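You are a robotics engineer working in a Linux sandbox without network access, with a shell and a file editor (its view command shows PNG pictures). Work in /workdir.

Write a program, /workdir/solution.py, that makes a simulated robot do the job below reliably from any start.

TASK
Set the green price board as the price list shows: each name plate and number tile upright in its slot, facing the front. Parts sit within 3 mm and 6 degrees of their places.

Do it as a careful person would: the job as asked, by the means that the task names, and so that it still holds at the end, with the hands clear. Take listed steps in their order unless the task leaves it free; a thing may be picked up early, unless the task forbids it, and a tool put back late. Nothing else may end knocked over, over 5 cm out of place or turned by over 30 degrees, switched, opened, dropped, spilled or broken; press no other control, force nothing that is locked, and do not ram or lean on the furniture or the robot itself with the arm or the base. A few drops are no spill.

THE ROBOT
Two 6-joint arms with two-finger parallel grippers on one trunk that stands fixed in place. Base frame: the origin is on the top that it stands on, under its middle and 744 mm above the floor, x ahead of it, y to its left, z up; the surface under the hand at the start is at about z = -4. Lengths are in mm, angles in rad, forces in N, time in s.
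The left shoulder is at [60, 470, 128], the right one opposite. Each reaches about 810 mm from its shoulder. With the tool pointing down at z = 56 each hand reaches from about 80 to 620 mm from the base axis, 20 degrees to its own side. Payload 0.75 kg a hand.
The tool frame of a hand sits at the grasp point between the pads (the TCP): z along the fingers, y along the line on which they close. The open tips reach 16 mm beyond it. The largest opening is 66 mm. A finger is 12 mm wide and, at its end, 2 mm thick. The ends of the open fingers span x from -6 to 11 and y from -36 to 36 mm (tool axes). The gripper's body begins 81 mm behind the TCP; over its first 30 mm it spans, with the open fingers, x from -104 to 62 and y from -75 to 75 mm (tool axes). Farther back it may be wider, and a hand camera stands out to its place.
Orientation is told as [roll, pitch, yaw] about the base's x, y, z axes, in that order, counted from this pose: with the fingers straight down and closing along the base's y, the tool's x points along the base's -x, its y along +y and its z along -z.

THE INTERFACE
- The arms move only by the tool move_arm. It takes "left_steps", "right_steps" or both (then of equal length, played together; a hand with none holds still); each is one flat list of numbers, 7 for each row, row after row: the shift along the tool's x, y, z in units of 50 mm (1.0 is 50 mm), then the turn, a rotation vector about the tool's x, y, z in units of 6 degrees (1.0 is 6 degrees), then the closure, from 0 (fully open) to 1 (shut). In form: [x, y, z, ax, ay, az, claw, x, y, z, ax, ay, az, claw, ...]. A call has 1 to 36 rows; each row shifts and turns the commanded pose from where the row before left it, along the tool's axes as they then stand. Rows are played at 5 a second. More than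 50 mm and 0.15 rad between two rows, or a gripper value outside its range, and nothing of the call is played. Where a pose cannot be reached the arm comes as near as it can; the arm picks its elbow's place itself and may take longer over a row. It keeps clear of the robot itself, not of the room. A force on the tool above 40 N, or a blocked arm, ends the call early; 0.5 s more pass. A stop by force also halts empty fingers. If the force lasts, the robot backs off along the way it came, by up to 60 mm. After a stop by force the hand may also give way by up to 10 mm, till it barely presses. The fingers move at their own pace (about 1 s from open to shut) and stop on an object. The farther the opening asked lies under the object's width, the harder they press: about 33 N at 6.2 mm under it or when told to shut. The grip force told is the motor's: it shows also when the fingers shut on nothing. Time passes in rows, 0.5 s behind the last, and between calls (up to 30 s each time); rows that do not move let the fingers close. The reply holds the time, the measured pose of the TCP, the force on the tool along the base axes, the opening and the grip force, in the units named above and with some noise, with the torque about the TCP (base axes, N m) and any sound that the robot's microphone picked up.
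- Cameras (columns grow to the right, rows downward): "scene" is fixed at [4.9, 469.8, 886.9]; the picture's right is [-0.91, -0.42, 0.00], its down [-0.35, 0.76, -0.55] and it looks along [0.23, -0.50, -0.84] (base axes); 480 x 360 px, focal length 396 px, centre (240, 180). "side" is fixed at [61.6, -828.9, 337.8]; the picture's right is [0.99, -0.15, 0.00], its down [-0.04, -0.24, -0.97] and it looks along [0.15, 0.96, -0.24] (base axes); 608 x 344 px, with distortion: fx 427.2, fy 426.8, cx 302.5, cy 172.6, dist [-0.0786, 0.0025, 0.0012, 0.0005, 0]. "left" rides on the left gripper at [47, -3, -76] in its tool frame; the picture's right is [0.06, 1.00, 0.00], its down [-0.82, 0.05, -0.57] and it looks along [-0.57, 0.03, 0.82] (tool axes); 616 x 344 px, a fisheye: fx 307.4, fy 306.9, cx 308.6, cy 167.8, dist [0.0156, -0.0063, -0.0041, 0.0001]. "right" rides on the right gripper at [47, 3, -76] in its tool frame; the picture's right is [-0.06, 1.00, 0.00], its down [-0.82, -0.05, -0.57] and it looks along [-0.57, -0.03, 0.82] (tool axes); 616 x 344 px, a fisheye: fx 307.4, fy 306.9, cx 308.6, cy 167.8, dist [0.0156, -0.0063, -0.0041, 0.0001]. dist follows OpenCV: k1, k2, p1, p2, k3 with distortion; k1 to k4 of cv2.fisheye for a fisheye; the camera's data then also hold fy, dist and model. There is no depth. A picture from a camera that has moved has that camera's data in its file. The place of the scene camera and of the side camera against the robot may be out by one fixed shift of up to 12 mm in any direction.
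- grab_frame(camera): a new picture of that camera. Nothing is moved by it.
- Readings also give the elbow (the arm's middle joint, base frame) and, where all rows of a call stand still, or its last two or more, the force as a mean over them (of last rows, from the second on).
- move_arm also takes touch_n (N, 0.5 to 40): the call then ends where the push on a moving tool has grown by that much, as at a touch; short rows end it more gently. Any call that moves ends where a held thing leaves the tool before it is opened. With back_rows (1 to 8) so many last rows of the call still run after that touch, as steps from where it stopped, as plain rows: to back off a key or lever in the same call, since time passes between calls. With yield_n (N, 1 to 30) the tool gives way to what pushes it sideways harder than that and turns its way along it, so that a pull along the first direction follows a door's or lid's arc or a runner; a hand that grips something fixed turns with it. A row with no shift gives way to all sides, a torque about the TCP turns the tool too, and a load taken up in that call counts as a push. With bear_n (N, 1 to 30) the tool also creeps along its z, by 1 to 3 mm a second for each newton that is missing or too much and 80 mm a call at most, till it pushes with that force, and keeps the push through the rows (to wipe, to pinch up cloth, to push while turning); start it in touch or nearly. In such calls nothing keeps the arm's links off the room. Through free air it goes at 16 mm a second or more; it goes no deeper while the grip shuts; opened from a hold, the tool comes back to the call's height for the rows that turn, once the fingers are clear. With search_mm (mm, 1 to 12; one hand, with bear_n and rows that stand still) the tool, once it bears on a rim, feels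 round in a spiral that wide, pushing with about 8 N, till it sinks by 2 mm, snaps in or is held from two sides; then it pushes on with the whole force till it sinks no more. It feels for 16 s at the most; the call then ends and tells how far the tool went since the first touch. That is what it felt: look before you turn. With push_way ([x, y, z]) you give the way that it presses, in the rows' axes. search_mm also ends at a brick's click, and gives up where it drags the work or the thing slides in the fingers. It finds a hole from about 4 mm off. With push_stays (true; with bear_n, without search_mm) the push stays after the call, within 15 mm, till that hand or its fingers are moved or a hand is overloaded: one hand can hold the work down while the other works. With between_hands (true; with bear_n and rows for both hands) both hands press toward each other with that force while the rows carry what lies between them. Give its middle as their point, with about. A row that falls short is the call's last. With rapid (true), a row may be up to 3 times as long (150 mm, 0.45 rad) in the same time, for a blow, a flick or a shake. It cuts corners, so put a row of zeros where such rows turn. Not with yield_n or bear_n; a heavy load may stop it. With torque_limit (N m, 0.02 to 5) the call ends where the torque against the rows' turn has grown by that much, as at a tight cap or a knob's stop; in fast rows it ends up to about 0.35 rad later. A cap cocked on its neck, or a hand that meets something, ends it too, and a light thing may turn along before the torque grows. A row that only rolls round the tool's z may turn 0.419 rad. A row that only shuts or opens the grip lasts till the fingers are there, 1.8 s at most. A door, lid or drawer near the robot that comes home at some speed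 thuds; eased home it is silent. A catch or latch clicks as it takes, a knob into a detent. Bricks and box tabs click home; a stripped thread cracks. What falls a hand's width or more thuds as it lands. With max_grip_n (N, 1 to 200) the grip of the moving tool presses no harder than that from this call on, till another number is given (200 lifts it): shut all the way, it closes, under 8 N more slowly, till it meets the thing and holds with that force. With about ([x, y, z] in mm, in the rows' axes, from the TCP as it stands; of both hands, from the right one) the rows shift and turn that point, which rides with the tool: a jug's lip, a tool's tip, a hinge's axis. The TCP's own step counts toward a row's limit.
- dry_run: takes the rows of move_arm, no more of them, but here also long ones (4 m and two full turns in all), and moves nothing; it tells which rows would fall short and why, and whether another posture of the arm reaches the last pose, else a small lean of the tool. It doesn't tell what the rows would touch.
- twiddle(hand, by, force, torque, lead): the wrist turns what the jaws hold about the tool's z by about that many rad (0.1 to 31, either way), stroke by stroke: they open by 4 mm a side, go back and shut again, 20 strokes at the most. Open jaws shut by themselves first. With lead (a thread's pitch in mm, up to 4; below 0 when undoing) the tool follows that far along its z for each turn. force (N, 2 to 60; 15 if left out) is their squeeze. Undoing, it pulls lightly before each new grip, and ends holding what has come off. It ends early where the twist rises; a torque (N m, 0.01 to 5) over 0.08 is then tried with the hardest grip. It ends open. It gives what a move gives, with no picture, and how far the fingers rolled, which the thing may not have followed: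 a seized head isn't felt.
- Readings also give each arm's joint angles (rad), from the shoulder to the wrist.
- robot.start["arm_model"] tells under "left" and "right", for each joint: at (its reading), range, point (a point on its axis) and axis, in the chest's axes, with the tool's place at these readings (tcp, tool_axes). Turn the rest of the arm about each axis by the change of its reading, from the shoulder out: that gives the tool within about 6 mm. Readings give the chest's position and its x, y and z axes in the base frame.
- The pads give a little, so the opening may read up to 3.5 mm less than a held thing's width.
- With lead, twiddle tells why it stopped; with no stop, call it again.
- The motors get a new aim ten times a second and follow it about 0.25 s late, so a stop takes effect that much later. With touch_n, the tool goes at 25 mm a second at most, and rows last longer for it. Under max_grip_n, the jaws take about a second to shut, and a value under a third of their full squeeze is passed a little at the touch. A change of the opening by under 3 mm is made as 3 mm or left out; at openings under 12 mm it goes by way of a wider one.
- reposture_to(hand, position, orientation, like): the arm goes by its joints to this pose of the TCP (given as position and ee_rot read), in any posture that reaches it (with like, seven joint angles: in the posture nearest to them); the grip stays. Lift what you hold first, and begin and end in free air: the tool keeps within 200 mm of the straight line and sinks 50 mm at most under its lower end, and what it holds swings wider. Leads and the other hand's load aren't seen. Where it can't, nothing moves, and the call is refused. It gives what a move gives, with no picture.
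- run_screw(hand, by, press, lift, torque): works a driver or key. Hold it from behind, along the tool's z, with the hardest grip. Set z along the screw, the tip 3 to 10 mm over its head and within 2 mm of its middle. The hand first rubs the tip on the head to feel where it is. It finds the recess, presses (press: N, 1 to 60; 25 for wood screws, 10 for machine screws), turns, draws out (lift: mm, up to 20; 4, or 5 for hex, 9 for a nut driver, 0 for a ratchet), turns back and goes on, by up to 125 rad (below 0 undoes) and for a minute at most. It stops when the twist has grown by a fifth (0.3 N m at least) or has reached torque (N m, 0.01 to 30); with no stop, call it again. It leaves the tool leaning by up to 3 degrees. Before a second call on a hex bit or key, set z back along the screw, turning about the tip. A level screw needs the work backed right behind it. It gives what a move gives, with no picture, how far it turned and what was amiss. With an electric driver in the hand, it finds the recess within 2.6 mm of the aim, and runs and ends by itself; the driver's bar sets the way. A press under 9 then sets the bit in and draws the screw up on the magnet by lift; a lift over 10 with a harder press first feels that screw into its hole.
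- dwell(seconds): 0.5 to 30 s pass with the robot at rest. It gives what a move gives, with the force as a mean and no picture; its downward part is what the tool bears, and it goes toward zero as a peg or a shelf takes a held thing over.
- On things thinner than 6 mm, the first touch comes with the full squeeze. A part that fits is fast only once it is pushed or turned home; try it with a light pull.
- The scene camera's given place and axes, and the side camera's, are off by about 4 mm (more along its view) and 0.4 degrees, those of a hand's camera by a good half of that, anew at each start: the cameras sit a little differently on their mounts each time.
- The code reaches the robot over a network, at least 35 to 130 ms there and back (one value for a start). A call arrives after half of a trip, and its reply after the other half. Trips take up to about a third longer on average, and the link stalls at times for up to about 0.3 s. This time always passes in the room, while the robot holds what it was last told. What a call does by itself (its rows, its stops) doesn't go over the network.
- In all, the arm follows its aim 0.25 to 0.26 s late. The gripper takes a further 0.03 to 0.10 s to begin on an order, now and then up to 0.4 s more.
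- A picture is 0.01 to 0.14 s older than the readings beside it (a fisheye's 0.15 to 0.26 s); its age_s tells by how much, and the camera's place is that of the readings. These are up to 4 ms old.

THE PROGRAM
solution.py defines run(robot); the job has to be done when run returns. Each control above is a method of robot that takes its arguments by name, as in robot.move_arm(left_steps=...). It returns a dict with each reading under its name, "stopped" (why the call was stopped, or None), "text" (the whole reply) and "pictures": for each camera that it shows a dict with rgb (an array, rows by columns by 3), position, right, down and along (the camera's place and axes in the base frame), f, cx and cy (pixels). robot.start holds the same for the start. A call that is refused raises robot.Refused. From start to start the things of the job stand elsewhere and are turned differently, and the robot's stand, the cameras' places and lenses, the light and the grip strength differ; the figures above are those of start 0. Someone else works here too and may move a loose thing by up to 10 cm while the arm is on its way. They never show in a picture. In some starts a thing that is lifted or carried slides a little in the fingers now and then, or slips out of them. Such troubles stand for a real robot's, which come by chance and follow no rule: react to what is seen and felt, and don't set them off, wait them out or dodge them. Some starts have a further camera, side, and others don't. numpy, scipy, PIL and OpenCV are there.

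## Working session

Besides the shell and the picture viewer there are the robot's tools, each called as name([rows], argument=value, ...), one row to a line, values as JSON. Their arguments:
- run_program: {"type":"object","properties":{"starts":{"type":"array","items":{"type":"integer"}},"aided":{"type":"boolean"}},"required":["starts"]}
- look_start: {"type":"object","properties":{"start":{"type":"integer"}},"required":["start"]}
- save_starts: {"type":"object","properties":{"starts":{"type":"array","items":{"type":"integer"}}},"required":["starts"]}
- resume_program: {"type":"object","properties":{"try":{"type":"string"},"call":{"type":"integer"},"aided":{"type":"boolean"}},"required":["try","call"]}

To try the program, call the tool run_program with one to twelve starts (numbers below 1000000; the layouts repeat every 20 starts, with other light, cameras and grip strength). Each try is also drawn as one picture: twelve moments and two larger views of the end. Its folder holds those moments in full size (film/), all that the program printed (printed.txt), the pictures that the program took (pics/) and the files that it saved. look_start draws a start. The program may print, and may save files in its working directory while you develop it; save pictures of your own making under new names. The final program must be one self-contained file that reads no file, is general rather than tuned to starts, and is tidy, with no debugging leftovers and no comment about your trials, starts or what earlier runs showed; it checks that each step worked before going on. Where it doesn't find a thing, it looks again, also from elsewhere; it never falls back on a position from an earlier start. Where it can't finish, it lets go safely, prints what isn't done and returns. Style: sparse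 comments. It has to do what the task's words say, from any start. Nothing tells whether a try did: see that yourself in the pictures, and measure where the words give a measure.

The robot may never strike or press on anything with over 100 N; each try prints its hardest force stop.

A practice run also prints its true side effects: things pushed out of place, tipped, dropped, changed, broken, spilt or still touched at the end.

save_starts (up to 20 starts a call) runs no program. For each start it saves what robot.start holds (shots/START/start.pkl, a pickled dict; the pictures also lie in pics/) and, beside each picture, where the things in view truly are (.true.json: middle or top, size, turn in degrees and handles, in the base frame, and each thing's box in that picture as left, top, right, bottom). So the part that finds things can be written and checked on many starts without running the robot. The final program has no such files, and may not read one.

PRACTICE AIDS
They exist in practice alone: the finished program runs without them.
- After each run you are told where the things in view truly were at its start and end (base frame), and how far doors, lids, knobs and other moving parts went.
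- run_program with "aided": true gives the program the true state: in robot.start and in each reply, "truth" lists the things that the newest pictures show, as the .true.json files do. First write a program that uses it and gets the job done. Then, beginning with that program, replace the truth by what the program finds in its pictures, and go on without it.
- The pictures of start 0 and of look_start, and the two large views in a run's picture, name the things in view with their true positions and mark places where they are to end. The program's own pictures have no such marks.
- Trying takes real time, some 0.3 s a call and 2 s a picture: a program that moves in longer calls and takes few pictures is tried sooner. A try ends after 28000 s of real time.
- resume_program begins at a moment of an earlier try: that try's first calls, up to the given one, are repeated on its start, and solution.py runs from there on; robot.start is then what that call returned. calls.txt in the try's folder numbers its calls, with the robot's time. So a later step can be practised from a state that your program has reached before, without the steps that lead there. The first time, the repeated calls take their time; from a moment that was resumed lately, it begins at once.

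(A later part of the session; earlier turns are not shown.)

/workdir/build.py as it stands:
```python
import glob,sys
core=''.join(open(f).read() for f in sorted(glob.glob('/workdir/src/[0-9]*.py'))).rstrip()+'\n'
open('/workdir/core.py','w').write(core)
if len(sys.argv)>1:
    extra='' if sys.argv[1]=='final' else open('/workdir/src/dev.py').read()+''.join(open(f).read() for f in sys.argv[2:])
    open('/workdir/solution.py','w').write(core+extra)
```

```bash
cd /workdir && cat src/4_arm.py
```

```text
# ---------------------------------------------------------------- the arms

WIDE, NARROW = 66.0, 22.0
PAD, TIP = np.array([4.0, 0.0, 10.0]), np.array([4.0, 0.0, 15.0])
DOWN = frame(np.diag([-1.0, 1.0, -1.0]))
FRICTION = np.array([0.002, 0.01, 0.006, 0.0025, 0.0035, 0.003])
BODY = np.vstack([corners(np.linspace(-104, 62, 12), np.linspace(-75, 75, 11), [-81]),
                  corners([35, 65], [-20, 0, 20], [-66]), (0, 0, -200)])


def hand_points(opening):
    fingers = np.linspace(FINGER[:-1], FINGER[1:], 4).reshape(-1, 3) + [0, opening / 2, 0]
    return np.vstack([fingers, fingers * [1, -1, 1], BODY])


class Arm:
    """One arm with its camera. Its moves make up for the play of the joints."""

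    def __init__(self, robot, side, world):
        self.robot, self.side, self.world = robot, side, world
        self.outward = 1 if side == "left" else -1
        self.chain = Chain(robot.start["arm_model"][side], np.array(robot.start["chest position"]))
        self.note(robot.start)
        self.aim, self.gap, self.pictured = self.reading, WIDE, self.q
        self.mount = inv(self.reading) @ Shot(robot.start["pictures"][side]).told_pose
        self.part = self.hold = self.upright = self.blank = None
        self.bias = np.array([0, 0.011, 0, 0, 0, 0])

    def note(self, reply):
        turned = Rotation.from_euler("xyz", reply[f"{self.side}_ee_rot"]).as_matrix()
        self.reading = frame(turned, reply[f"{self.side}_position"]) @ DOWN
        self.q = self.chain.inverse(self.reading)
        self.opening, self.reply = reply[f"{self.side}_opening"], reply

    def align(self):
        """Makes the commanded pose, from which all rows count, a known one."""
        told = {key: list(self.reply[f"{self.side}_{key}"]) for key in ("position", "ee_rot", "joint angles")}
        self.aim = self.reading
        with contextlib.suppress(self.robot.Refused):
            self.note(self.robot.reposture_to(hand=self.side, position=told["position"],
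                                              orientation=told["ee_rot"], like=told["joint angles"]))

    def pose(self):
        return self.world.tool(self, self.q)

    def rows(self, poses):
        rows, last = [], self.aim
        for pose in poses:
            step = untwist(inv(last) @ pose)
            n = 1 + int(max(np.linalg.norm(step[:3]) / 48, np.linalg.norm(step[3:]) / 0.145))
            for k in range(n):
                part = untwist(inv(twist(step * k / n)) @ twist(step * (k + 1) / n))
                rows.append([*(part[:3] / 50), *(part[3:] / DEG / 6), 1 - self.gap / WIDE])
            last = pose
        return np.array(rows)

    def play(self, poses):
        rows = self.rows(poses)
        self.aim = poses[-1]
        for k in range(0, len(rows), 36):
            reply = self.robot.move_arm(**{f"{self.side}_steps": rows[k:k + 36].ravel().tolist()})
            self.note(reply)
            fault = reply["stopped"] or next((key for key in reply if "out of reach" in key), None)
            if fault:
                self.aim = self.reading
            if self.part and (self.opening < 2 or "left the" in str(fault)):
                self.part.spot, self.part = self.pose()[:3, 3], None
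                raise Trouble("it slipped from the fingers")
            if fault:
                raise Trouble(f"{self.side} arm: {fault}")

    def reaches(self, poses):
        stops = [self.q] + [self.world.joints(self, pose)[0] for pose in poses]
        path = [self.aim] + [self.chain.forward(q) for a, b in zip(stops, stops[1:])
                             for q in np.linspace(a, b, 2 + int(abs(b - a).max()))[1:]]
        steps = np.array([untwist(inv(a) @ b) for a, b in zip(path, path[1:])])
        rows = np.c_[steps[:, :3] / 50, steps[:, 3:] / DEG / 6, np.zeros(len(steps))]
        return not any("fall short" in key for key in self.robot.dry_run(**{f"{self.side}_steps": rows.ravel().tolist()}))

    def set_gap(self, gap):
        self.gap = gap
        self.play([self.aim] * 2)

    def seize(self, part, goal, grip, span=THICK, upright=True):
        """Shuts the fingers on a part, with the hand about at the goal."""
        gap = self.gap
        self.set_gap(0.0)
        if not -4 < self.opening - span < 2:
            self.set_gap(gap)
            raise Trouble("the fingers missed it")
        off = untwist(inv(self.pose()) @ goal)
        self.part, self.hold, self.upright = part, twist(off * [1, 0, 1, 0, 1, 0]) @ inv(grip), upright

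    def steer(self, targets, free=True):
        """Brings the joints' readings through the targets; in free air it learns by how much they trail."""
        order, at, moved, orders = self.chain.inverse(self.aim), self.q, np.zeros(6, bool), []
        for target in targets:
            way, moves = np.sign(target - at), abs(target - at) > 0.0009
            load = self.chain.load(target) * [0, 0.001, 0, 0, 0, 0]
            order = np.where(moves, target + self.bias - 3 * load + way * (FRICTION + 1.3 * abs(load)), order)
            order = np.clip(order, self.chain.limits[:, 0] + 0.005, self.chain.limits[:, 1] - 0.005)
            orders.append(self.chain.forward(order))
            at, moved = np.where(moves, target, at), moved | moves
        self.play(orders + orders[-1:])
        if free:
            self.bias += 0.5 * moved * np.clip(at - self.q, -0.015, 0.015)

    def glide(self, poses, stride=32.0, free=True):
        """Moves through true poses, easing in and out."""
        poses, path = [self.pose(), *poses], [self.q]
        for a, b in zip(poses, poses[1:]):
            step = untwist(inv(a) @ b)
            n = 1 + int(np.linalg.norm(step[:3]) / 10)
            path += [self.world.joints(self, a @ twist(step * (k + 1) / n))[0] for k in range(n)]
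        path = np.array(path)
        places = np.array([self.chain.forward(q)[:3, 3] for q in path])
        steps = np.maximum(np.linalg.norm(np.diff(places, axis=0), axis=1), 250 * abs(np.diff(path, axis=0)).max(1))
        gone = np.r_[0, np.cumsum(steps + 1e-6)]
        marks = gone[-1] * np.sin(np.linspace(0, np.pi / 2, 3 + int(1.57 * gone[-1] / stride))[1:]) ** 2
        self.steer(np.column_stack([np.interp(marks, gone, joint) for joint in path.T]), free)

    def miss(self, goal, point=(0, 0, 0)):
        return apply(goal, point) - apply(self.pose(), point)

    def settle(self, goal, point=(0, 0, 0), within=0.9):
        for _ in range(4):
            if np.linalg.norm(self.miss(goal, point) * [1, 1, 0.3]) < within:
                break
            if np.linalg.norm(self.miss(goal, point)) > 8:
                raise Trouble("something is in the way")
            self.steer([self.world.joints(self, goal)[0]])

    def creep(self, goal, force):
        """Goes to the goal in small steps, or only until the fingers bear on something with that force."""
        start, pushes = self.pose(), []
        step = untwist(inv(start) @ goal)
        for share in np.linspace(0, 1, 2 + int(np.linalg.norm(step[:3]) / 2))[1:]:
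            self.steer([self.world.joints(self, start @ twist(share * step))[0]], free=False)
            pushes.append(-goal[:3, 2] @ self.reply[f"{self.side}_contact_force"])
            if pushes[-1] > pushes[0] + force:
                break
        return start @ twist(share * step)

    def outline(self):
        points = hand_points(max(self.gap, self.opening))
        if self.part:
            half = self.part.width / 2
            points = np.vstack([points, apply(self.hold, corners(np.linspace(-half, half, 8), [0], [-half / 4, TALL]))])
        return points

    def route(self, goal):
        """True poses from here to the goal: up, across above everything, and down."""
        start, end, points = self.pose(), self.world.joints(self, goal)[0], self.outline()
        hub = self.chain.shoulder[:2]
        nearest = min(np.linalg.norm(start[:2, 3] - hub), np.linalg.norm(goal[:2, 3] - hub), 250)
        count = 2 + int(max(np.linalg.norm(goal[:3, 3] - start[:3, 3]) / 15, abs(end - self.q).max() / 0.08))
        across, heights = [], []
        for share in np.linspace(0, 1, count):
            pose = self.world.tool(self, self.q + share * (end - self.q))
            pose[:3, 3] = start[:3, 3] + share * (goal[:3, 3] - start[:3, 3])
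            pose[:2, 3] = hub + unit(pose[:2, 3] - hub) * max(np.linalg.norm(pose[:2, 3] - hub), nearest)
            across.append(pose)
            room = self.world.headroom(apply(pose, points), 14)
            if min(share, 1 - share) * np.linalg.norm((goal - start)[:2, 3]) > 40:
                room = min(room, apply(pose, points)[:, 2].min() - self.world.level - 130)
            heights.append(pose[2, 3] + max(0.0, 20 - room))
        heights = ndimage.maximum_filter1d(heights, 3, mode="nearest")
        heights = np.minimum(np.maximum.accumulate(heights), np.maximum.accumulate(heights[::-1])[::-1])
        return [shift(z=height - pose[2, 3]) @ pose for pose, height in zip(across, heights)] + [goal]

    def travel(self, goal):
        self.glide(self.route(goal) if np.linalg.norm(untwist(inv(self.pose()) @ goal) * np.repeat([1, 100], 3)) > 50 else [goal])

    def rise(self, by, stride=12.0):
        self.glide([shift(z=by) @ self.pose()], stride, free=False)

    def peer(self, pose):
        """A picture from the pose, with the fingers out of the way unless they hold something."""
        self.gap = 0.0 if self.part else WIDE
        self.travel(pose)
        return self.shoot()

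    def station(self, x, y, z, yaw=0.0, lean=0.0):
        """A pose on the arm's own side, with the fingers down."""
        return shift(x, self.outward * y, z) @ turn("z", self.outward * yaw * DEG) @ turn("y", -lean * DEG) @ DOWN

    def park(self):
        rest = self.station(300, 520, 290, 10, -15)
        if np.linalg.norm(self.miss(rest)) > 40:
            self.travel(rest)

    def snap(self):
        return Shot(self.robot.grab_frame(camera=self.side)["pictures"][self.side])

    def calibrate(self):
        """Finds how the camera sits on the hand, from its view of the fingers."""
        shots = []
        for gap in (12.0, WIDE):
            self.set_gap(gap)
            shots.append((self.snap(), self.opening))
        self.mount, quality = fit_mount(self.mount, shots)
        self.blank = shots[-1][0]
        self.blank.hide_fingers(self.mount, self.opening)
        return quality

    def shoot(self):
        shot = self.snap()
        shot.hide_fingers(self.mount, self.opening)
        self.world.drift(self, abs(self.q - self.pictured).sum())
        self.pictured = self.q
        if self.part:
            shot.hide([shot.hull(inv(self.world.mount(self)) @ self.hold, self.part.box + [-2, 2, -1, 1, 0, 0, 0])])
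        return shot
```

```bash
cd /workdir && cat src/8_task.py
```

```text
# ---------------------------------------------------------------- the job

Plan = collections.namedtuple("Plan", "merit arm grip poses")
# Hand poses (x, y, z, yaw, lean) from which the table is searched.
LOOKOUTS = [[(200, 340, 320, 0, -10), (210, 90, 300, -10, 5)],
            [(120, 230, 300, -10, -10), (130, 90, 300, -10, -8), (270, 90, 300, -10, 20)],
            [(250, 450, 320, -45, 0), (300, 300, 320, -20, 5), (300, 150, 320, 10, 15), (300, 40, 300, -30, 20)]]


def grip_pose(part, way, lean):
    """The hand's pose on a part: fingers on its faces, the camera to its left (way 1) or right (-1)."""
    along, depth = (0, 20) if part.width == TILE else (41, 17)
    return (shift(-way * along, 0, TALL - depth) @ turn("z", (1 - way) * np.pi / 2) @ DOWN
            @ turn("y", -lean * DEG) @ shift(*-PAD))


def near_end(hold):
    """Which end of a held part is on the camera's side: 1 for its right, -1 for its left."""
    return np.sign(hold[0, 0])


def entering(part, near, along, across, height, slant):
    """A part's pose over its seat, with its near bottom corner thus displaced and leading the way."""
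    corner = near * part.width / 2
    angle = slant * (6 if part.width == TILE else 2.5) * DEG
    return shift(corner + near * along, across, height) @ turn("y", near * angle) @ shift(-corner)


class Job:
    def __init__(self, robot):
        self.world, self.faults = World(), (Trouble, robot.Refused)
        self.arms = [Arm(robot, side, self.world) for side in ("left", "right")]
        self.slots = self.world.slots
        self.wanted, self.trouble = {}, None

    def use(self, arm):
        for other in self.arms:
            if other is not arm:
                other.park()

    def reaches(self, arm, poses):
        self.use(arm)
        return arm.reaches(poses)

    def ease(self, arm, poses, shape=BODY):
        """How comfortably the arm holds the poses; below zero it cannot."""
        leeway = min(self.world.joints(arm, pose)[1] for pose in poses) - 0.08
        if leeway < -0.1:
            return leeway
        body, shape = (np.vstack([apply(pose, points) for pose in poses]) for points in (BODY, shape))
        return min(leeway, (np.linalg.norm(body[:, :2] - arm.chain.shoulder[:2], axis=1).min() - 45) / 200,
                   (np.linalg.norm(body[:, :2], axis=1).min() - 22) / 200, (self.world.headroom(shape, 6) - 4) / 50)

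    def prepare(self):
        for arm in self.arms:
            arm.align()
            arm.rise(max(0.0, 280 - arm.pose()[2, 3]), 32)
            arm.park()
            arm.calibrate()

    def missing(self):
        return [thing.name for thing in (*self.world.things, self.world.sheet) if not thing.found]

    def survey(self):
        """Looks over the table from more and more places, until everything is found."""
        for lookouts in LOOKOUTS:
            for arm in self.arms if self.missing() else ():
                self.use(arm)
                for lookout in lookouts:
                    self.scan(arm, arm.peer(arm.station(*lookout)))
        if self.missing():
            raise Trouble("not found: " + ", ".join(self.missing()))

    def scan(self, arm, shot):
        """Brings the places up to date; returns the things that the shot confirms."""
        world = self.world
        seen = [thing for thing in world.things if thing.found and world.track(arm, shot, thing)]
        if arm.pose()[2, 3] > 200:
            seen += [thing for thing in world.things if not thing.found and world.discover(arm, shot, thing)]
        if world.board.found and arm.pose()[2, 3] > 170 and world.discover_sheet(arm, shot):
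            seen.append(world.sheet)
        return seen

    def read(self, faces):
        """Takes pictures until each of the faces has been seen clearly."""
        world, reader, used = self.world, Reader(self.world, faces), [np.full(3, np.inf)]
        while not reader.done() and len(used) < 7:
            self.survey()
            views = ((arm, pose) for arm, pose in reader.vantages(self.arms)
                     if np.linalg.norm(pose[:3, 3] - used, axis=1).min() > 30 and self.ease(arm, [pose]) > 0.1
                     and world.headroom(apply(pose, hand_points(WIDE)), 25) > 25)
            arm, pose = next((view for view in itertools.islice(views, 20) if self.reaches(view[0], view[1:])), (0, 0))
            if not arm:
                break
            shot = arm.peer(pose)
            used.append(pose[:3, 3])
            self.scan(arm, shot)
            if reader.thing.found:
                reader.offer(shot, inv(world.camera(arm)) @ world.pose(reader.thing))
        return faces

    def choose(self):
        """Gives each slot of the board the part whose lettering matches the list."""
        world = self.world
        stock = world.plates.slots + world.tiles.slots
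        for _ in range(3):
            self.survey()
            listed = self.read(list_faces(world.sheet))
            for holder in (world.plates, world.tiles):
                for slot, face in zip(holder.slots, self.read([slot_face(slot) for slot in holder.slots])):
                    slot.part.face = face
            likeness = np.array([[face.likeness(slot.part.face) for slot in stock] for face in listed])
            pairs = zip(*linear_sum_assignment(-likeness))
            self.wanted = {world.board.slots[i]: stock[k].part for i, k in pairs if likeness[i, k] > 0.78}
            if len(self.wanted) == len(listed):
                break
            world.sheet.found = False

    def docking(self, slot, part, hold):
        """The hand's outermost poses while it puts the part into the slot."""
        seat, near = self.world.seat(slot), near_end(hold)
        return [seat @ pose @ inv(hold) for pose in (shift(z=70), entering(part, near, 0, 0, 8, 1), np.eye(4))]

    def plans(self, part, source, target):
        """The arms and grips that suit both slots, the best first."""
        stand, plans = self.world.seat(source), []
        for arm, way, lean in itertools.product(self.arms, (1, -1), range(-36, 37, 6)):
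            grip = grip_pose(part, way, lean)
            poses = [shift(z=z) @ stand @ grip for z in (80, 0)] + self.docking(target, part, inv(grip))
            ease = self.ease(arm, poses)
            if ease > 0:
                roll = max(abs(self.world.joints(arm, pose)[0][5]) for pose in poses[1:3])
                plans.append(Plan(min(ease, 0.4) - 0.01 * abs(lean) - 0.03 * roll, arm, grip, poses))
        return sorted(plans, key=lambda plan: -plan.merit)

    def plan(self, source, target):
        """The next slot and the way to it: the target, or one from which the other arm can go on."""
        part = source.part
        ways = [(plan.merit + 0.3, target, plan) for plan in self.plans(part, source, target)]
        for stop in self.world.vacancies(part) if not ways or ways[0][0] < 0.15 else ():
            onward = self.plans(part, stop, target)
            if onward and stop is not target:
                ways += [(min(plan.merit, onward[0].merit), stop, plan) for plan in self.plans(part, source, stop)]
        for _, slot, plan in sorted(ways, key=lambda way: -way[0])[:24]:
            if self.reaches(plan.arm, plan.poses):
                return slot, plan
        raise Trouble("out of reach")

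    def look(self, arm, thing, must=False):
        """A picture from where the hand is, which has to agree with the known places."""
        shot = arm.shoot()
        seen = [other for other in self.world.things if self.world.track(arm, shot, other)]
        if thing in seen:
            thing.doubted = False
        elif must and not thing.doubted:
            thing.found, thing.doubted = False, True
        if self.missing():
            raise Trouble("no longer there: " + ", ".join(self.missing()))
        return shot

    def check_hold(self, arm, slot):
        """Looks at the held part against changing backgrounds, to tell how it has slid in the fingers."""
        shots, part, near = [], arm.part, near_end(arm.hold)
        for along, across, height in ((12 + part.width / 5, -14, 76), (0, -9, 66), (14, 12, 70), (0, 8, 66)):
            arm.travel(self.world.seat(slot) @ entering(part, near, along, across, height, 0) @ inv(arm.hold))
            shots.append(self.look(arm, slot.thing, must=not shots))
            if len(shots) > 1:
                view = inv(self.world.mount(arm)) @ arm.hold
                move, _, sure = edge_on(shots[-2:], view, part.width, apply(inv(arm.hold), PAD))
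                if sure:
                    break
        arm.hold = arm.hold @ move

    def take(self, arm, slot, grip):
        def above(height):
            return shift(z=height) @ self.world.seat(slot) @ grip

        arm.gap = WIDE
        arm.travel(above(80))
        self.look(arm, slot.thing, must=True)
        arm.gap = NARROW
        arm.glide([above(34)], 15)
        self.look(arm, slot.thing)
        arm.glide([above(28), above(0)], 12)
        arm.settle(above(0), PAD)
        part, slot.part = slot.part, None
        part.spot = self.world.seat(slot)[:3, 3]
        arm.seize(part, above(0), grip)
        part.spot = None
        arm.rise(25, 8)

    def put(self, arm, slot):
        for across in (0, 1.5, -1.5):
            self.check_hold(arm, slot)
            if self.ease(arm, self.docking(slot, arm.part, arm.hold)) < -0.06:
                raise Trouble("out of reach")
            if self.insert(arm, slot, across):
                arm.part, slot.part = None, arm.part
                arm.set_gap(18.0)
                arm.rise(45)
                return self.check_seat(arm, slot)
            arm.rise(55)
        raise Trouble("it does not enter its slot")

    def insert(self, arm, slot, across):
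        """Dips the near corner into the slot, draws it against the slot's end and lowers the rest."""
        def at(*entry):
            return self.world.seat(slot) @ entering(arm.part, near, *entry) @ inv(arm.hold)

        def press(*entries, stride=4):
            arm.glide([at(*entry) for entry in entries], stride, free=False)
            return apply(inv(self.world.seat(slot)) @ arm.pose(), corner)

        near, rim, draw = near_end(arm.hold), slot.depth, 2.0 * (slot in slot.thing.slots)
        corner = apply(arm.hold, (near * arm.part.width / 2, 0, 0))
        if press((0, 0, 60, 0.2), (0, 0, rim + 18, 0.6), stride=12)[2] > rim + 24:
            return False
        self.look(arm, slot.thing)
        arm.glide([at(-3.5, across, rim + 6, 1)], 8)
        arm.settle(at(-3.5, across, rim + 5, 1), corner)
        # A part that catches on the bevel slides off it when rubbed along it.
        for push in (0, 2, 4):
            press((-3.5, across, rim - 3 - push, 1))
            press((draw, across, rim - 5 - push, 1))
            spot = press((draw, across / 2, rim - 8 - push, 0.6))
            if spot[2] < rim - 5:
                return any(press((along, 0, height, 0.15))[2] < 5 for along, height in ((draw / 2, 1), (0, -2)))
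            across -= 0.8 * spot[1]
        return False

    def check_seat(self, arm, slot):
        """A part that doesn't look seated, or that had fallen, is left to be looked at from all round."""
        shot = self.look(arm, slot.thing)
        view = inv(self.world.camera(arm)) @ self.world.seat(slot)
        _, moved, sure = edge_on([shot], view, slot.width, np.array([0, 0, slot.depth]), slot.depth - 3)
        if moved or not sure or slot.part.spot is not None:
            slot.part.spot, slot.part = self.world.seat(slot)[:3, 3], None
            raise Trouble("it is not seated")

    def stow(self, arm, best=None):
        """Puts the held part into the best slot if the arm can, else into the handiest empty one."""
        self.survey()
        self.use(arm)
        eases = {slot: self.ease(arm, self.docking(slot, arm.part, arm.hold))
                 for slot in self.world.vacancies(arm.part)}
        if max(eases.values(), default=0) <= 0:
            raise Trouble("no slot is in reach")
        self.put(arm, best if eases.get(best, 0) > 0 else max(eases, key=eases.get))

    def set_down(self, arm):
        """Leaves the held part on a clear spot of the table."""
        self.use(arm)
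        shape = apply(arm.hold, arm.part.corners)
        for x, y in itertools.product((300, 220, 380), (300, 380, 220, 140, 460)):
            pose = arm.station(x, y, 0)
            pose = shift(z=self.world.level + 1 - apply(pose, shape)[:, 2].min()) @ pose
            if self.ease(arm, [pose]) > 0 and self.world.headroom(apply(pose, np.vstack([shape, hand_points(WIDE)])), 30) > 0:
                arm.travel(shift(z=40) @ pose)
                arm.glide([pose], 8, free=False)
                arm.part.spot, arm.part = pose[:3, 3], None
                arm.set_gap(WIDE)
                return arm.rise(80)
        raise Trouble("the table has no room")

    def let_go(self):
        for arm, step in itertools.product(self.arms, (self.stow, self.stow, self.set_down)):
            if arm.part and (arm.upright or step == self.set_down):
                self.attempt(step, arm)

    def advance(self, slot):
        """Brings the slot's part one step nearer to it."""
        part = self.wanted[slot]
        self.survey()
        arm = next((arm for arm in self.arms if arm.part), None)
        source = next((other for other in self.slots if other.part is part), None)
        if arm and arm.part is not part:
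            raise Trouble("a hand is full")
        if arm and arm.upright:
            self.stow(arm, slot)
        elif arm:
            Rescue(self, part, slot).hand_over(arm)
        elif not (source is slot or slot.vacant()):
            raise Trouble("the slot is taken")
        elif source:
            stop, plan = self.plan(source, slot)
            self.take(plan.arm, source, plan.grip)
            self.put(plan.arm, stop)
        elif part.spot is not None:
            Rescue(self, part, slot).pick_up()
        else:
            raise Trouble("a part is lost")

    def undone(self):
        return [slot for slot in self.world.board.slots if not slot.part or slot.part is not self.wanted.get(slot)]

    def turn_of(self, slot):
        """Tiles before plates, the lowest step first, and on a step towards the camera of the hand that fills it."""
        source = next((other for other in self.slots if other.part is self.wanted[slot]), None)
        plans = self.plans(self.wanted[slot], source, slot) if source else []
        return slot.width, slot.seat[2, 3], slot.seat[0, 3] * (near_end(inv(plans[0].grip)) if plans else 1)

    def attempt(self, step, *args):
        """Whether the step worked; if not, the hands draw back."""
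        try:
            step(*args)
            return True
        except self.faults as trouble:
            self.trouble = trouble
        for arm in self.arms:
            with contextlib.suppress(*self.faults):
                room = self.world.headroom(apply(arm.pose(), arm.outline()), 10)
                if room < 15:
                    arm.rise(20 - room)
        return False

    def fill(self, slot, patience=30):
        while patience > 0 and slot in self.undone():
            patience -= 1 if self.attempt(self.advance, slot) else 4
        self.let_go()

    def work(self):
        if not all(any(self.attempt(step) for _ in range(3)) for step in (self.prepare, self.choose)):
            return
        for patience, slot in itertools.product((36, 16), sorted(self.wanted, key=self.turn_of)):
            self.fill(slot, patience)

    def finish(self):
        self.let_go()
        for arm in self.arms:
            self.attempt(arm.park)
        for slot in self.undone():
            step, column = divmod(self.slots.index(slot), 4)
            print(f"Not done: {('bottom', 'middle', 'top')[step]} line, " + (f"digit {column}" if column else "name"))
        print(f"Last trouble: {self.trouble}" if self.undone() else "The price board is set.")


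def run(robot):
    job = Job(robot)
    try:
        job.work()
    finally:
        job.finish()
```

```bash
cd /workdir && cat src/3_world.py src/6_stray.py
```

```text
# ---------------------------------------------------------------- what is where

class Part:
    """A name plate or a number tile."""

    def __init__(self, width):
        self.width = width
        self.face = self.spot = None
        self.fumbled = False
        # What speaks for it being the way round that it is taken to be, and for each half turn from that.
        self.clues = np.array([1.0, 0, 0, 0])
        self.box = np.array([-width / 2, width / 2, -THICK / 2, THICK / 2, 0, TALL, WHITE])
        self.solid, self.corners = Solid([self.box], 1.0), corners(*self.box[:6].reshape(3, 2))

    def certain(self):
        return self.clues[0] > self.clues[1:].max() + 0.3


class Slot:
    def __init__(self, thing, x, y, rim, depth, width, part=None):
        self.thing, self.depth, self.width, self.part = thing, depth, width, part
        self.seat = shift(x, y, rim - depth)

    def vacant(self):
        return not any(other.part and (abs(other.seat - self.seat)[:2, 3] < [(other.width + self.width) / 2, 1]).all()
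                       for other in self.thing.slots + self.thing.rests)

    def box(self):
        x, y, z = self.seat[:3, 3]
        half = self.width / 2 + 1
        box = self.part.box if self.part else (-half, half, -4.1, 4.1, self.depth, self.depth + 0.01, HOLE)
        return box + np.array([x, x, y, y, z, z, 0])


class Thing:
    """Something that stands on the table."""

    def __init__(self, name):
        self.name, self.body, self.slots, self.rests = name, [], [], []
        self.found = self.doubted = False
        self.shape = None, None

    def solid(self):
        slots = self.slots + [rest for rest in self.rests if rest.part]
        boxes = np.array(self.body + [slot.box() for slot in slots], float)
        if not np.array_equal(boxes, self.shape[0]):
            self.shape = boxes, Solid(boxes)
        return self.shape[1]


def make_board():
    board = Thing("price board")
    for y, rim in ((-50, 26), (0, 58), (50, 90)):
        board.body.append((-162, 162, y - 25, y + 25, 0, rim, GREEN))
        board.body += [(x - half, x + half, y - 2.5, y + 2.5, rim, rim + 30, GREEN) for x, half in ((-4, 9), (58, 5.5))]
        board.slots += [Slot(board, x, y, rim, 14, PLATE if x < 0 else TILE) for x in (-86, 30, 86, 128)]
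        # An empty name slot can hold a tile that passes from one arm to the other.
        board.rests += [Slot(board, x, y, rim, 14, TILE) for x in (-122, -50)]
    return board


def make_holder(name, length, rows, columns, width):
    holder = Thing(name)
    for row in range(rows):
        y, rim = 46 * (row - (rows - 1) / 2), 18 + 10 * row
        holder.body.append((-length / 2, length / 2, y - 23, y + 23, 0, rim, GREY))
        holder.slots += [Slot(holder, 46 * (k - (columns - 1) / 2), y, rim, 11, width, Part(width))
                         for k in range(columns)]
    return holder


class World:
    """A Kalman filter over the things' places and the errors of both arms' readings."""

    # Per arm: joint offsets, sag per N m, pose of the base, pose of the camera, passing error of the hand.
    OFFSET, SAG, BASE, MOUNT, DRIFT = (slice(k, k + 6) for k in range(0, 30, 6))
    PLAY = np.array([0.8, 0.8, 0.8, 0.005, 0.005, 0.004])
    ARM_DOUBT = np.r_[[0.02, 0.02, 0.035, 0.04, 0.04, 0.04], [0, 0.003, 0.008, 0.02, 0.02, 0],
                      [1.5] * 3, [0.004] * 3, [0.3] * 3, [0.002] * 3, PLAY]

    def __init__(self):
        self.board, self.sheet = make_board(), Thing("price list")
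        self.paper = Solid([(-210, 210, 0, 1, 6, 307, WHITE)], 50)
        self.tiles = make_holder("tile holder", 194, 3, 4, TILE)
        self.plates = make_holder("plate holder", 156, 4, 1, PLATE)
        self.things = [self.board, self.tiles, self.plates]
        self.slots = [slot for thing in self.things for slot in thing.slots + thing.rests]
        self.cells = {"left": np.arange(30), "right": np.arange(30, 60), "table": np.array([60])}
        self.state = np.r_[np.zeros(60), -4.0]
        self.doubt = np.diag(np.r_[self.ARM_DOUBT, self.ARM_DOUBT, 4.0] ** 2)

    @property
    def level(self):
        return self.state[self.cells["table"][0]]

    def put(self, thing, place):
        """Takes place (x, y, yaw) as a loose guess for the thing."""
        if thing not in self.cells:
            self.cells[thing] = len(self.state) + np.arange(3)
            self.state, self.doubt = np.pad(self.state, (0, 3)), np.pad(self.doubt, (0, 3))
        cells = self.cells[thing]
        self.state[cells] = place
        self.doubt[cells] = self.doubt[:, cells] = 0
        self.loosen(thing, 60, 20)
        thing.found = True

    def loosen(self, thing, mm, degrees):
        cells = self.cells[thing]
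        self.doubt[cells, cells] += np.array([mm, mm, degrees * DEG]) ** 2

    def pose(self, thing, state=None):
        state = self.state if state is None else state
        x, y, yaw = state[self.cells[thing]]
        return shift(x, y, state[self.cells["table"][0]]) @ turn("z", yaw)

    def seat(self, slot):
        return self.pose(slot.thing) @ slot.seat

    def vacancies(self, part):
        return [slot for slot in self.slots if slot.width == part.width and slot.vacant()]

    def tool(self, arm, q, state=None):
        """Where the hand truly is when its joints read q."""
        errors = (self.state if state is None else state)[self.cells[arm.side]]
        base = shift(*arm.chain.shoulder)
        hand = arm.chain.forward(q + errors[self.OFFSET] + errors[self.SAG] * arm.chain.load(q))
        return base @ twist(errors[self.BASE]) @ inv(base) @ hand @ twist(errors[self.DRIFT])

    def mount(self, arm, state=None):
        return arm.mount @ twist((self.state if state is None else state)[self.cells[arm.side][self.MOUNT]])

    def camera(self, arm, state=None):
        return self.tool(arm, arm.q, state) @ self.mount(arm, state)

    def joints(self, arm, pose):
        """The readings at which the hand truly is at pose, and their distance from the limits."""
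        errors = self.state[self.cells[arm.side]]
        base = shift(*arm.chain.shoulder)
        true = arm.chain.inverse(base @ inv(base @ twist(errors[self.BASE])) @ pose @ inv(twist(errors[self.DRIFT])))
        q = true - errors[self.OFFSET]
        q = q - errors[self.SAG] * arm.chain.load(q - errors[self.SAG] * arm.chain.load(q))
        return q, min(arm.chain.leeway(q), true[2] - arm.chain.limits[2, 0])

    def drift(self, arm, travel):
        """The passing error of a hand changes as its joints move."""
        cells = self.cells[arm.side][self.DRIFT]
        kept = np.exp(-0.04 - travel / 0.4)
        self.state[cells] *= kept
        self.doubt[cells] *= kept
        self.doubt[:, cells] *= kept
        self.doubt[cells, cells] += (1 - kept ** 2) * self.PLAY ** 2

    def expect(self, arm, thing, state=None):
        """The thing's pose in the arm's camera, and its derivative by the state."""
        state = self.state if state is None else state
        view = inv(self.camera(arm, state)) @ self.pose(thing, state)
        jac = np.zeros((6, len(state)))
        for cell in np.r_[self.cells[arm.side], self.cells[thing], self.cells["table"]]:
            near = state.copy()
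            near[cell] += 1e-5
            change = inv(self.camera(arm, near)) @ self.pose(thing, near) @ inv(view)
            jac[:, cell] = change[[0, 1, 2, 2, 0, 1], [3, 3, 3, 1, 2, 0]] * 1e5
        return view, jac

    def absorb(self, arm, thing, fit):
        state = self.state
        for _ in range(3):
            view, jac = self.expect(arm, thing, state)
            gain = self.doubt @ jac.T @ fit.info @ np.linalg.inv(np.eye(6) + jac @ self.doubt @ jac.T @ fit.info)
            state = self.state + gain @ (untwist(fit.view @ inv(view)) + jac @ (state - self.state))
        doubt = self.doubt - gain @ jac @ self.doubt
        self.state, self.doubt = state, (doubt + doubt.T) / 2

    def headroom(self, points, margin):
        """How far the points could sink before one comes upon a thing, widened by the margin."""
        if self.sheet.found:
            x, y = apply(inv(self.pose(self.sheet)), points).T[:2]
            tops = np.clip(1.73 * (y + 105 + margin), 0, 266) * (abs(x) < 215 + margin) * (y < 100 + margin)
        else:
            tops = 266.0 * (points[:, 0] > 440)
        for thing in self.things:
            if not thing.found:
                tops = np.maximum(tops, 130)
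                continue
            low, high = thing.solid().low, thing.solid().high
            spots = apply(inv(self.pose(thing)), points)[:, None, :2]
            over = ((spots > low[:, :2] - margin) & (spots < high[:, :2] + margin)).all(2)
            tops = np.maximum(tops, (over * high[:, 2]).max(1))
        return (points[:, 2] - self.level - tops).min()

    def around(self, pose, but=None):
        """The other solids, with their poses as seen from pose."""
        others = [(t.solid(), inv(pose) @ self.pose(t)) for t in self.things if t.found and t is not but]
        if self.sheet.found:
            others.append((self.paper, inv(pose) @ self.pose(self.sheet) @ SHEET))
        return others

    def track(self, arm, shot, thing):
        """Fits the thing where it should be. Where it should show well and doesn't, it counts as lost."""
        self.loosen(thing, 0.15, 0.05)
        view, jac = self.expect(arm, thing)
        doubt = 2 * jac @ self.doubt @ jac.T
        others = self.around(self.pose(thing), thing)
        fit = Fit(shot, thing.solid(), view, doubt, others)
        if fit.quality < 0.78:
            wider = Fit(shot, thing.solid(), view, doubt + spread(view, (4, 4, 0), np.array([0, 0, 2])), others)
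            if wider.quality > max(fit.quality + 0.12, 0.75):
                fit = wider
                self.loosen(thing, 4, 2)
        if fit.quality < 0.62 or fit.support < 25:
            thing.found = fit.quality > 0.45 or fit.edges.weight.sum() < 120
            return None
        self.absorb(arm, thing, fit)
        return fit

    def free(self, arm, shot, but):
        """The pixels that show neither the fingers nor another known thing."""
        free = (shot.room > 2).astype(np.float32)
        for thing in self.things:
            if thing.found and thing is not but:
                for box in np.dstack([thing.solid().low, thing.solid().high]).reshape(-1, 6):
                    cv2.fillPoly(free, [shot.hull(inv(self.camera(arm)) @ self.pose(thing), box)], 0)
        return free

    def discover(self, arm, shot, thing):
        """Seeks the thing anywhere in the shot."""
        camera, fits = self.camera(arm), []
        cells = self.cells[arm.side][self.OFFSET]
        unsure = np.sqrt(self.doubt[cells[4], cells[4]]) / DEG
        for x, y, yaw in rough_places(shot, self.free(arm, shot, thing), camera, thing.solid(), self.level):
            stand = shift(x, y, self.level) @ turn("z", yaw)
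            doubt = spread(inv(camera) @ stand, (14, 14, 3 + 4 * unsure), np.array([0.5 + unsure, 0.5 + unsure, 7]))
            fit = Fit(shot, thing.solid(), inv(camera) @ stand, doubt, self.around(stand, thing))
            if fit.quality > 0.72 and fit.support > 120:
                fits.append(fit)
        if not fits:
            return None
        fit = max(fits, key=lambda f: f.support * f.quality ** 3)
        stand = camera @ fit.view
        self.put(thing, (stand[0, 3], stand[1, 3], np.arctan2(stand[1, 0], stand[0, 0])))
        self.absorb(arm, thing, fit)
        return fit

    def discover_sheet(self, arm, shot):
        place = find_sheet(shot, self.free(arm, shot, None), self.camera(arm), self.level)
        if place is not None:
            self.put(self.sheet, place)
        return place is not None


# ---------------------------------------------------------------- fallen parts

MIDDLE = shift(z=TALL / 2)
# The pale foot of the robot's mast and the grey bases of its arms.
FEET = Solid([(-55, 55, -55, 55, -8, 62, WHITE)] + [(-60, 60 + half, y - half, y + half, -8, top, GREY)
                                                    for y in (-470, 470) for half, top in ((102, 2), (65, 160))], 50)


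class Relief:
    """The height of the known things over the table, by the millimetre."""

    def __init__(self, world):
        self.map = np.full((1300, 1000), world.level, np.float32)
        for thing in world.things:
            solid = thing.solid()
            for k in np.argsort(solid.high[:, 2]):
                top = solid.high[k, 2] - (solid.material[k] == HOLE) * thing.slots[0].depth
                self.paint(world.pose(thing), *np.c_[solid.low[k], solid.high[k]][:2], top)
        for y in range(-100, 54, 2):
            self.paint(world.pose(world.sheet), (-213, 213), (y, 105), 1.73 * (y + 102))
        for y in (-470, 470):
            self.paint(shift(y=y), (-200, 160), (-100, 100), 3)
        for x, y, radius in ((60, -470, 65), (0, 0, 56), (60, 470, 65)):
            cv2.circle(self.map, (x, y + 650), radius, 160, -1)
        self.core = cv2.erode(self.map, np.ones((3, 3)))
        self.wider = [cv2.dilate(self.map, cv2.getStructuringElement(cv2.MORPH_ELLIPSE, (k, k))) for k in (1, 5, 9)]

    def paint(self, pose, x, y, top):
        outline = apply(shift(y=650) @ pose, corners(x, y, [top]))
        cv2.fillConvexPoly(self.map, np.rint(outline[[0, 1, 3, 2], :2]).astype(np.int32), outline[0, 2])

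    @staticmethod
    def above(heights, points):
        x, y = np.clip(np.rint(points[..., :2] + [0, 650]), 0, [999, 1299]).astype(int).T
        return points[..., 2] - heights[y, x].T

    def room(self, poses, opening):
        """From 0 if the hand would touch something at these poses, to 3 if it has some millimetres to spare."""
        points = np.vstack([apply(pose, hand_shell(opening)) for pose in poses])
        return sum(self.above(heights, points).min() > -1 for heights in self.wider)


class Trace:
    """For each pixel of a shot, the odds that it shows a dim, half lit or bright white that isn't accounted for."""

    # Warmth, redness and brightness of each shade, in units of their scatter.
    USUAL = np.array([(14.2, -0.1, 0), (14.2, -0.1, 0), (8, -7.5, -5.2), (1.2, -6.3, -1.3), (1, -7.5, -6.7),
                      (1, -7.5, -6.7), (9.5, 0.1, -4), (3.5, 0.3, -1.9), (8, 0.2, -2.1), (5.2, 0.1, 1.3)])

    def __init__(self, world, arm, shot):
        self.shot, self.camera = shot, world.camera(arm)
        warm, yellow, light = tints(shot)
        colour = np.dstack([(warm + yellow) / 0.04, (warm - 0.7 * yellow) / 0.06, light / 0.25])
        uv = np.dstack(np.indices(light.shape)[::-1])[::2, ::2] + 0.5
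        solids = world.around(self.camera) + [(FEET, inv(self.camera))]
        far, shade = np.array([first_hits(solids, shot.rays(row)) for row in uv]).transpose(1, 0, 2)
        shot.far, shade = (np.kron(v, np.ones((2, 2))).astype(np.float32) for v in (np.minimum(far, 2000), shade))
        usual = self.USUAL[shade.astype(int)]
        strange = colour - np.clip(colour, cv2.erode(usual, np.ones((5, 5))), cv2.dilate(usual, np.ones((5, 5))))
        strange = np.linalg.norm(strange, axis=2) * (colour[..., 1] > -2.5) * (light > -1.5)
        unlike = np.linalg.norm(colour[:, :, None] - np.linspace(*self.USUAL[-2:], 3), axis=3)
        spots, on_table = ground(shot, self.camera, uv.reshape(-1, 2), world.level)
        on_table = (on_table & (abs(spots) < [680, 510]).all(1)).reshape(far.shape)
        usable = np.kron(on_table, np.ones((2, 2), np.uint8)) * (shot.room > 2)
        easel = inv(self.camera) @ world.pose(world.sheet)
        sides = [shot.hull(easel @ turn("z", way) @ SHEET, (-220, 220, -6, 6, -5, 315)) for way in (0, np.pi)]
        cv2.fillConvexPoly(usable, cv2.convexHull(np.vstack(sides)), 0)
        self.odds = ((np.clip(strange, 1.3, 4)[..., None] - np.clip(unlike, 1.3, 4)) * usable[..., None]).astype(np.float32)

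    def at(self, points):
        seen = apply(inv(self.camera), points).astype(np.float32)
        uv = self.shot.project(seen)
        shown = np.linalg.norm(seen, axis=-1) < self.shot.sample(self.shot.far, uv) + 2
        return self.shot.sample(self.odds, uv) * shown[..., None]

    def cover(self, middles, turns, size, pitch, rigour):
        """The odds summed over the area that a box shows, for each of its poses."""
        eye, total = np.einsum("ni,nij->nj", self.camera[:3, 3] - middles, turns), 0
        for axis in range(3):
            counts = np.where(np.arange(3) == axis, 1, np.ceil(size / pitch + 0.5))
            grid = corners(*((np.arange(n) + 0.5) / n - 0.5 for n in counts)) * size
            normal = turns[:, :, axis] * np.sign(eye[:, axis:axis + 1])
            odds = self.at(grid @ turns.transpose(0, 2, 1) + (middles + normal * size[axis] / 2)[:, None])
            odds = np.maximum(odds, rigour * odds).mean(1)
            mix = np.maximum(0, 1 - abs(2 * np.clip(1.2 * normal[:, 2:], 0, 1) - np.arange(3)))
            facing = np.maximum(0, abs(eye[:, axis]) - size[axis] / 2) / np.linalg.norm(eye, axis=1)
            total += (odds * mix).sum(1) * facing * size.prod() / size[axis]
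        return total


def locate(world, traces, part, spot, scatter):
    """The pose of a part that lies somewhere, but for half turns about its axes, and how clearly it shows."""
    size, relief = np.array([part.width, THICK, TALL]), Relief(world)
    body = corners(np.linspace(-0.5, 0.5, 9), [-0.5, 0.5], np.linspace(-0.5, 0.5, 9)) * size

    def likely(points):
        return 1 / np.hypot(1, np.linalg.norm(points[..., :2] - spot[:2], axis=-1) / scatter)

    def score(middles, turns, stride):
        room = relief.above(relief.core, body @ turns.transpose(0, 2, 1) + middles[:, None])
        cover = sum(trace.cover(middles, turns, size, 2.5 + 1.5 * stride, min(1, 1 / stride)) for trace in traces)
        return (cover * likely(middles) / (part.width * TALL) + np.clip(room + 1 + stride, -10, 0).mean(1) / (1 + stride)
                - 0.02 * np.maximum(room.min(1) - 1, 0))

    points = RANDOM.random((600, 600, 3)) ** [1, 1, 1.6] * [800, 1100, 150] + [0, -550, world.level + 3]
    odds = sum(trace.at(points).max(2) for trace in traces) * likely(points) * (abs(relief.above(relief.core, points) - 30) < 30)
    middles = points.reshape(-1, 3)[np.argsort(-odds.ravel())[(300 * RANDOM.random(15000) ** 2).astype(int)]]
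    # Parts tend to come to rest square to the things.
    angles = RANDOM.integers(4, size=middles.shape) * np.pi / 2 + RANDOM.standard_cauchy(middles.shape) * [0.02, 0.1, 0.15]
    angles[:, 2] += RANDOM.choice([world.state[world.cells[thing][2]] for thing in world.things], len(angles))
    turns = Rotation.from_euler("yxz", angles).as_matrix()
    middles += (turns @ (RANDOM.uniform(-0.5, 0.5, middles.shape) * size)[..., None])[..., 0]
    for k, slot in enumerate(world.vacancies(part)):
        middles[k], turns[k] = apply(world.seat(slot), MIDDLE[:3, 3]), world.seat(slot)[:3, :3]
    scores = score(middles, turns, 6)
    for count, stride in zip(np.geomspace(120, 2, 40).astype(int), np.geomspace(6, 0.3, 40)):
        best = np.repeat(np.argsort(-scores)[:count], 40)
        steps = RANDOM.normal(0, stride, (len(best), 6)) * (RANDOM.random((len(best), 6)) < 0.5)
        steps[::40] = 0
        middles = middles[best] + (turns[best] @ steps[:, :3, None])[..., 0]
        turns = turns[best] @ Rotation.from_rotvec(steps[:, 3:] / [25, part.width / 2, part.width / 2]).as_matrix()
        scores = score(middles, turns, stride)
        best = scores.reshape(count, 40).argmax(1) + 40 * np.arange(count)
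        middles, turns, scores = middles[best], turns[best], scores[best]
    return frame(turns[scores.argmax()], middles[scores.argmax()]) @ inv(MIDDLE), scores.max()
```

```bash
cd /workdir && python3 build.py final && wc -l solution.py && head -30 solution.py && cat src/x9.py && cat src/dev.py | head -130
```

```text
1863 solution.py
"""Sets the price board from the price list, guided by the two hand cameras.

Poses are 4x4 matrices in mm. The frame of a thing or part has its origin under
its middle, x to the right as seen from the front, y to the back and z up.
"""
import collections
import contextlib
import functools
import itertools

import cv2
import numpy as np
from scipy import ndimage
from scipy.optimize import linear_sum_assignment
from scipy.spatial import cKDTree
from scipy.spatial.transform import Rotation

DEG = np.pi / 180
TILE, PLATE, THICK, TALL = 34.0, 130.0, 6.0, 52.0


class Trouble(Exception):
    """A step did not work."""


# ---------------------------------------------------------------- geometry

def frame(rotation=None, place=(0, 0, 0)):
    pose = np.eye(4)
    if rotation is not None:


def mover(job):
    rng = np.random.default_rng(int(abs(job.arms[0].reading[:3, 3].sum()) * 1000))
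    plain, w = Arm.travel, job.world

    def travel(arm, goal):
        if not job.missing() and rng.random() < 0.05:
            near = min(w.things, key=lambda t: np.linalg.norm((w.pose(t) - goal)[:2, 3]))
            thing = near if rng.random() < 0.7 else w.things[rng.integers(3)]
            a, r = rng.uniform(0, 6.28), rng.uniform(5, 100)
            w.state[w.cells[thing]] += [r * np.cos(a), r * np.sin(a), rng.normal(0, r / 800)]
            dbg("R MOVED", thing.name, round(r), "holding" if arm.part else "")
        return plain(arm, goal)
    Arm.travel = travel


def drop(job, source, target, share):
    stop, plan = job.plan(source, target)
    arm = plan.arm
    job.take(arm, source, plan.grip)
    route = arm.route(job.world.seat(stop) @ shift(z=70) @ inv(arm.hold))
    if share < 0.15:
        arm.rise(10 + 300 * share)
    else:
        arm.glide(route[:1 + int((share - 0.15) / 0.8 * len(route))])
    arm.part.spot, arm.part, arm.gap = arm.pose()[:3, 3], None, 20.0
    arm.glide([shift(*RNG.normal(0, 15, 2), 10) @ arm.pose() @ turn("x", RNG.normal(0, 0.1))])
    dbg("R DROP", share)


def dev_main(job):
    global RNG
    RNG = np.random.default_rng(int(abs(job.arms[0].reading[:3, 3].sum()) * 1000))
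    job.prepare()
    job.choose()
    mover(job)
    order = sorted(job.wanted, key=job.turn_of)
    for k in sorted(RNG.choice(9, 3, replace=False)) + sorted(9 + RNG.choice(3, 2, replace=False)):
        slot = order[k]
        source = next(s for s in job.slots if s.part is job.wanted[slot])
        job.attempt(job.survey)
        job.attempt(drop, job, source, slot, RNG.uniform(0, 1))
        job.fill(slot)
        dbg("R END", slot not in job.undone(), show_pose(job.world.seat(slot), slot.width))
        if slot in job.undone():
            print("FAILED", len(LOG))


# ================================================================ DEV HARNESS
import pickle, time, traceback
np.set_printoptions(suppress=True, precision=1, linewidth=170)
LOG, NOTES, JOB = [], [], []


def dbg(*a):
    NOTES.append(f"[{len(LOG) - 1}] " + " ".join(str(x) for x in a))


class Spy:
    def __init__(self, robot):
        self.r, self.start, self.Refused = robot, robot.start, robot.Refused
        if "left" not in self.start.get("pictures", {}):
            self.start = dict(self.start, pictures={c: robot.grab_frame(camera=c)["pictures"][c] for c in ("left", "right")})
            self.start.setdefault("arm_model", ARM_MODEL)
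        LOG.append(("start", {}, self.start, None))

    def __getattr__(self, name):
        def call(**k):
            reply = getattr(self.r, name)(**k)
            slim = dict(reply)
            slim["pictures"] = {c: {a: b for a, b in p.items() if a != "rgb"} for c, p in reply.get("pictures", {}).items()}
            state = None
            if JOB:
                w = JOB[0].world
                state = dict(x=w.state.copy(), P=w.doubt.copy() if name == "grab_frame" else None,
                             cells={getattr(t, "name", t): c for t, c in w.cells.items()},
                             filled={t.name: [s.part.width if s.part else 0 for s in t.slots + t.rests] for t in w.things},
                             arms={a.side: dict(aim=a.aim, q=a.q, mount=a.mount, hold=a.hold, bias=a.bias.copy(), opening=a.opening,
                                                part=a.part.width if a.part else 0) for a in JOB[0].arms})
            LOG.append((name, k, slim, state))
            odd = [f"{a}: {b}" for a, b in reply.items() if not (a.startswith(("left_", "right_", "chest")) or "joints allow" in a
                   or a in ("text", "time_s", "truth", "pictures", "taken") or b is None)]
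            if odd:
                dbg(name, str(odd)[:400])
            return reply
        return call


def traced(cls, name, show):
    plain = getattr(cls, name)

    def wrapped(self, *a, **k):
        out = plain(self, *a, **k)
        text = show(self, out, *a, **k)
        if text:
            dbg(name, text)
        return out
    setattr(cls, name, wrapped)


def show_fit(w, f, arm, shot, t, *a, **k):
    if not f and t.found:
        return None
    return f"{arm.side} {t.name} " + (f"q{f.quality:.2f} s{f.support:.0f} {w.state[w.cells[t]] * [1, 1, 1 / DEG]} z{w.level:.1f}" if f else "-")


traced(World, "track", show_fit)
traced(World, "discover", show_fit)
traced(World, "discover_sheet", lambda w, ok, *a: ok and f"{w.state[w.cells[w.sheet]] * [1, 1, 1 / DEG]}")
traced(Arm, "calibrate", lambda a, q: f"{a.side} {q} {a.mount[:3, 3]}")
traced(Arm, "settle", lambda a, _, goal, point=(0, 0, 0), *r, **k: f"{a.miss(goal, point)}")
traced(Arm, "creep", lambda a, _, goal, f: f"R miss {a.miss(goal)} F{np.array(LOG[-1][2][a.side + '_contact_force'])}")
traced(Arm, "glide", lambda a, _, poses, *r, **k: f"{a.side} to {poses[-1][:3, 3]} miss {a.miss(poses[-1])} F{np.array(LOG[-1][2][a.side + '_contact_force'])} o{a.opening}")


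traced(Job, "plan", lambda j, o, s, t: f"PLAN {j.slots.index(s)}>{j.slots.index(t)} via {j.slots.index(o[0])} {o[1].arm.side} {o[1].merit:.2f}")
traced(Job, "choose", lambda j, o: str([[s.part for s in j.slots].index(p) for p in j.wanted.values()]))
def show_attempt(j, ok, step, *a):
    if not ok:
        text = f"TROUBLE {step.__name__} {[j.slots.index(s) for s in a if s in j.slots]} {j.trouble}"
        if "lost" not in text:
            print(len(LOG), text[8:120])
        return text


traced(Job, "attempt", show_attempt)
_edge_on, _locate = edge_on, locate


def true_near(c, w):
    tr = [t for t in LOG[-1][2].get("truth") or [] if t["name"].endswith(" tile" if w < 50 else "name plate")]
    t = min(tr, key=lambda t: np.linalg.norm(t["centre"] - c), default=None)
    return t and f"true {t['name'][:12]} {t['centre'] - c} tilt {t['tilt']} yaw {t['yaw']}"


def show_pose(p, w):
    return f"{(p @ MIDDLE)[:3, 3]} tilt {np.arccos(p[2, 2]) / DEG:.0f} yaw {np.arctan2(p[1, 0], p[0, 0]) / DEG:.0f} up{p[2, :3]} {true_near((p @ MIDDLE)[:3, 3], w)}"


def locate(*a):
    out = _locate(*a)
    dbg("R locate", f"{out[1]:.1f}", show_pose(out[0], a[2].width))
    return out


traced(Rescue, "way_round", lambda r, o, v: f"R {r.part.clues} {o is HALF_TURNS[0]}")
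traced(Rescue, "picks", lambda r, o, *a: f"R {len(o)} " + (f"{o[0][0].side} span {o[0][4]} upright {o[0][5]} pad {apply(o[0][3], PAD)} z {o[0][1][1][:3, 2]} gap {o[0][2]}" if o else ""))
traced(Rescue, "drag", lambda r, o, *a: f"R {o} to {r.part.spot}")
traced(Rescue, "sight", lambda r, o, g, t, b: f"R off {untwist(inv(g.pose() @ g.hold @ MIDDLE) @ o[0] @ MIDDLE) / [1, 1, 1, DEG, DEG, DEG]} " + show_pose(o[0], r.part.width))
traced(Arm, "seize", lambda a, o, *r: f"R {a.side} o{a.opening} {a.upright} pad {apply(inv(a.hold), PAD)} F{np.array(LOG[-1][2][a.side + '_contact_force'])}")


def edge_on(*a):
    out = _edge_on(*a)
    dbg("edge_on", len(a) == 4, (apply(out[0], [0, 0, 26]) - [0, 0, 26])[::2], round(float(untwist(out[0])[4] / DEG), 1), "MOVED" if out[1] else "", out[2])
    return out


def run(robot):
    t0 = time.process_time()
    try:
        JOB.append(Job(Spy(robot)))
        dev_main(JOB[0])
    except Exception:
        print(traceback.format_exc()[-420:])
    finally:
        pickle.dump(LOG, open("log.pkl", "wb"))
        open("notes.txt", "w").write("\n".join(NOTES) + "\n")
        print("calls", len(LOG), "cpu", round(time.process_time() - t0))
```

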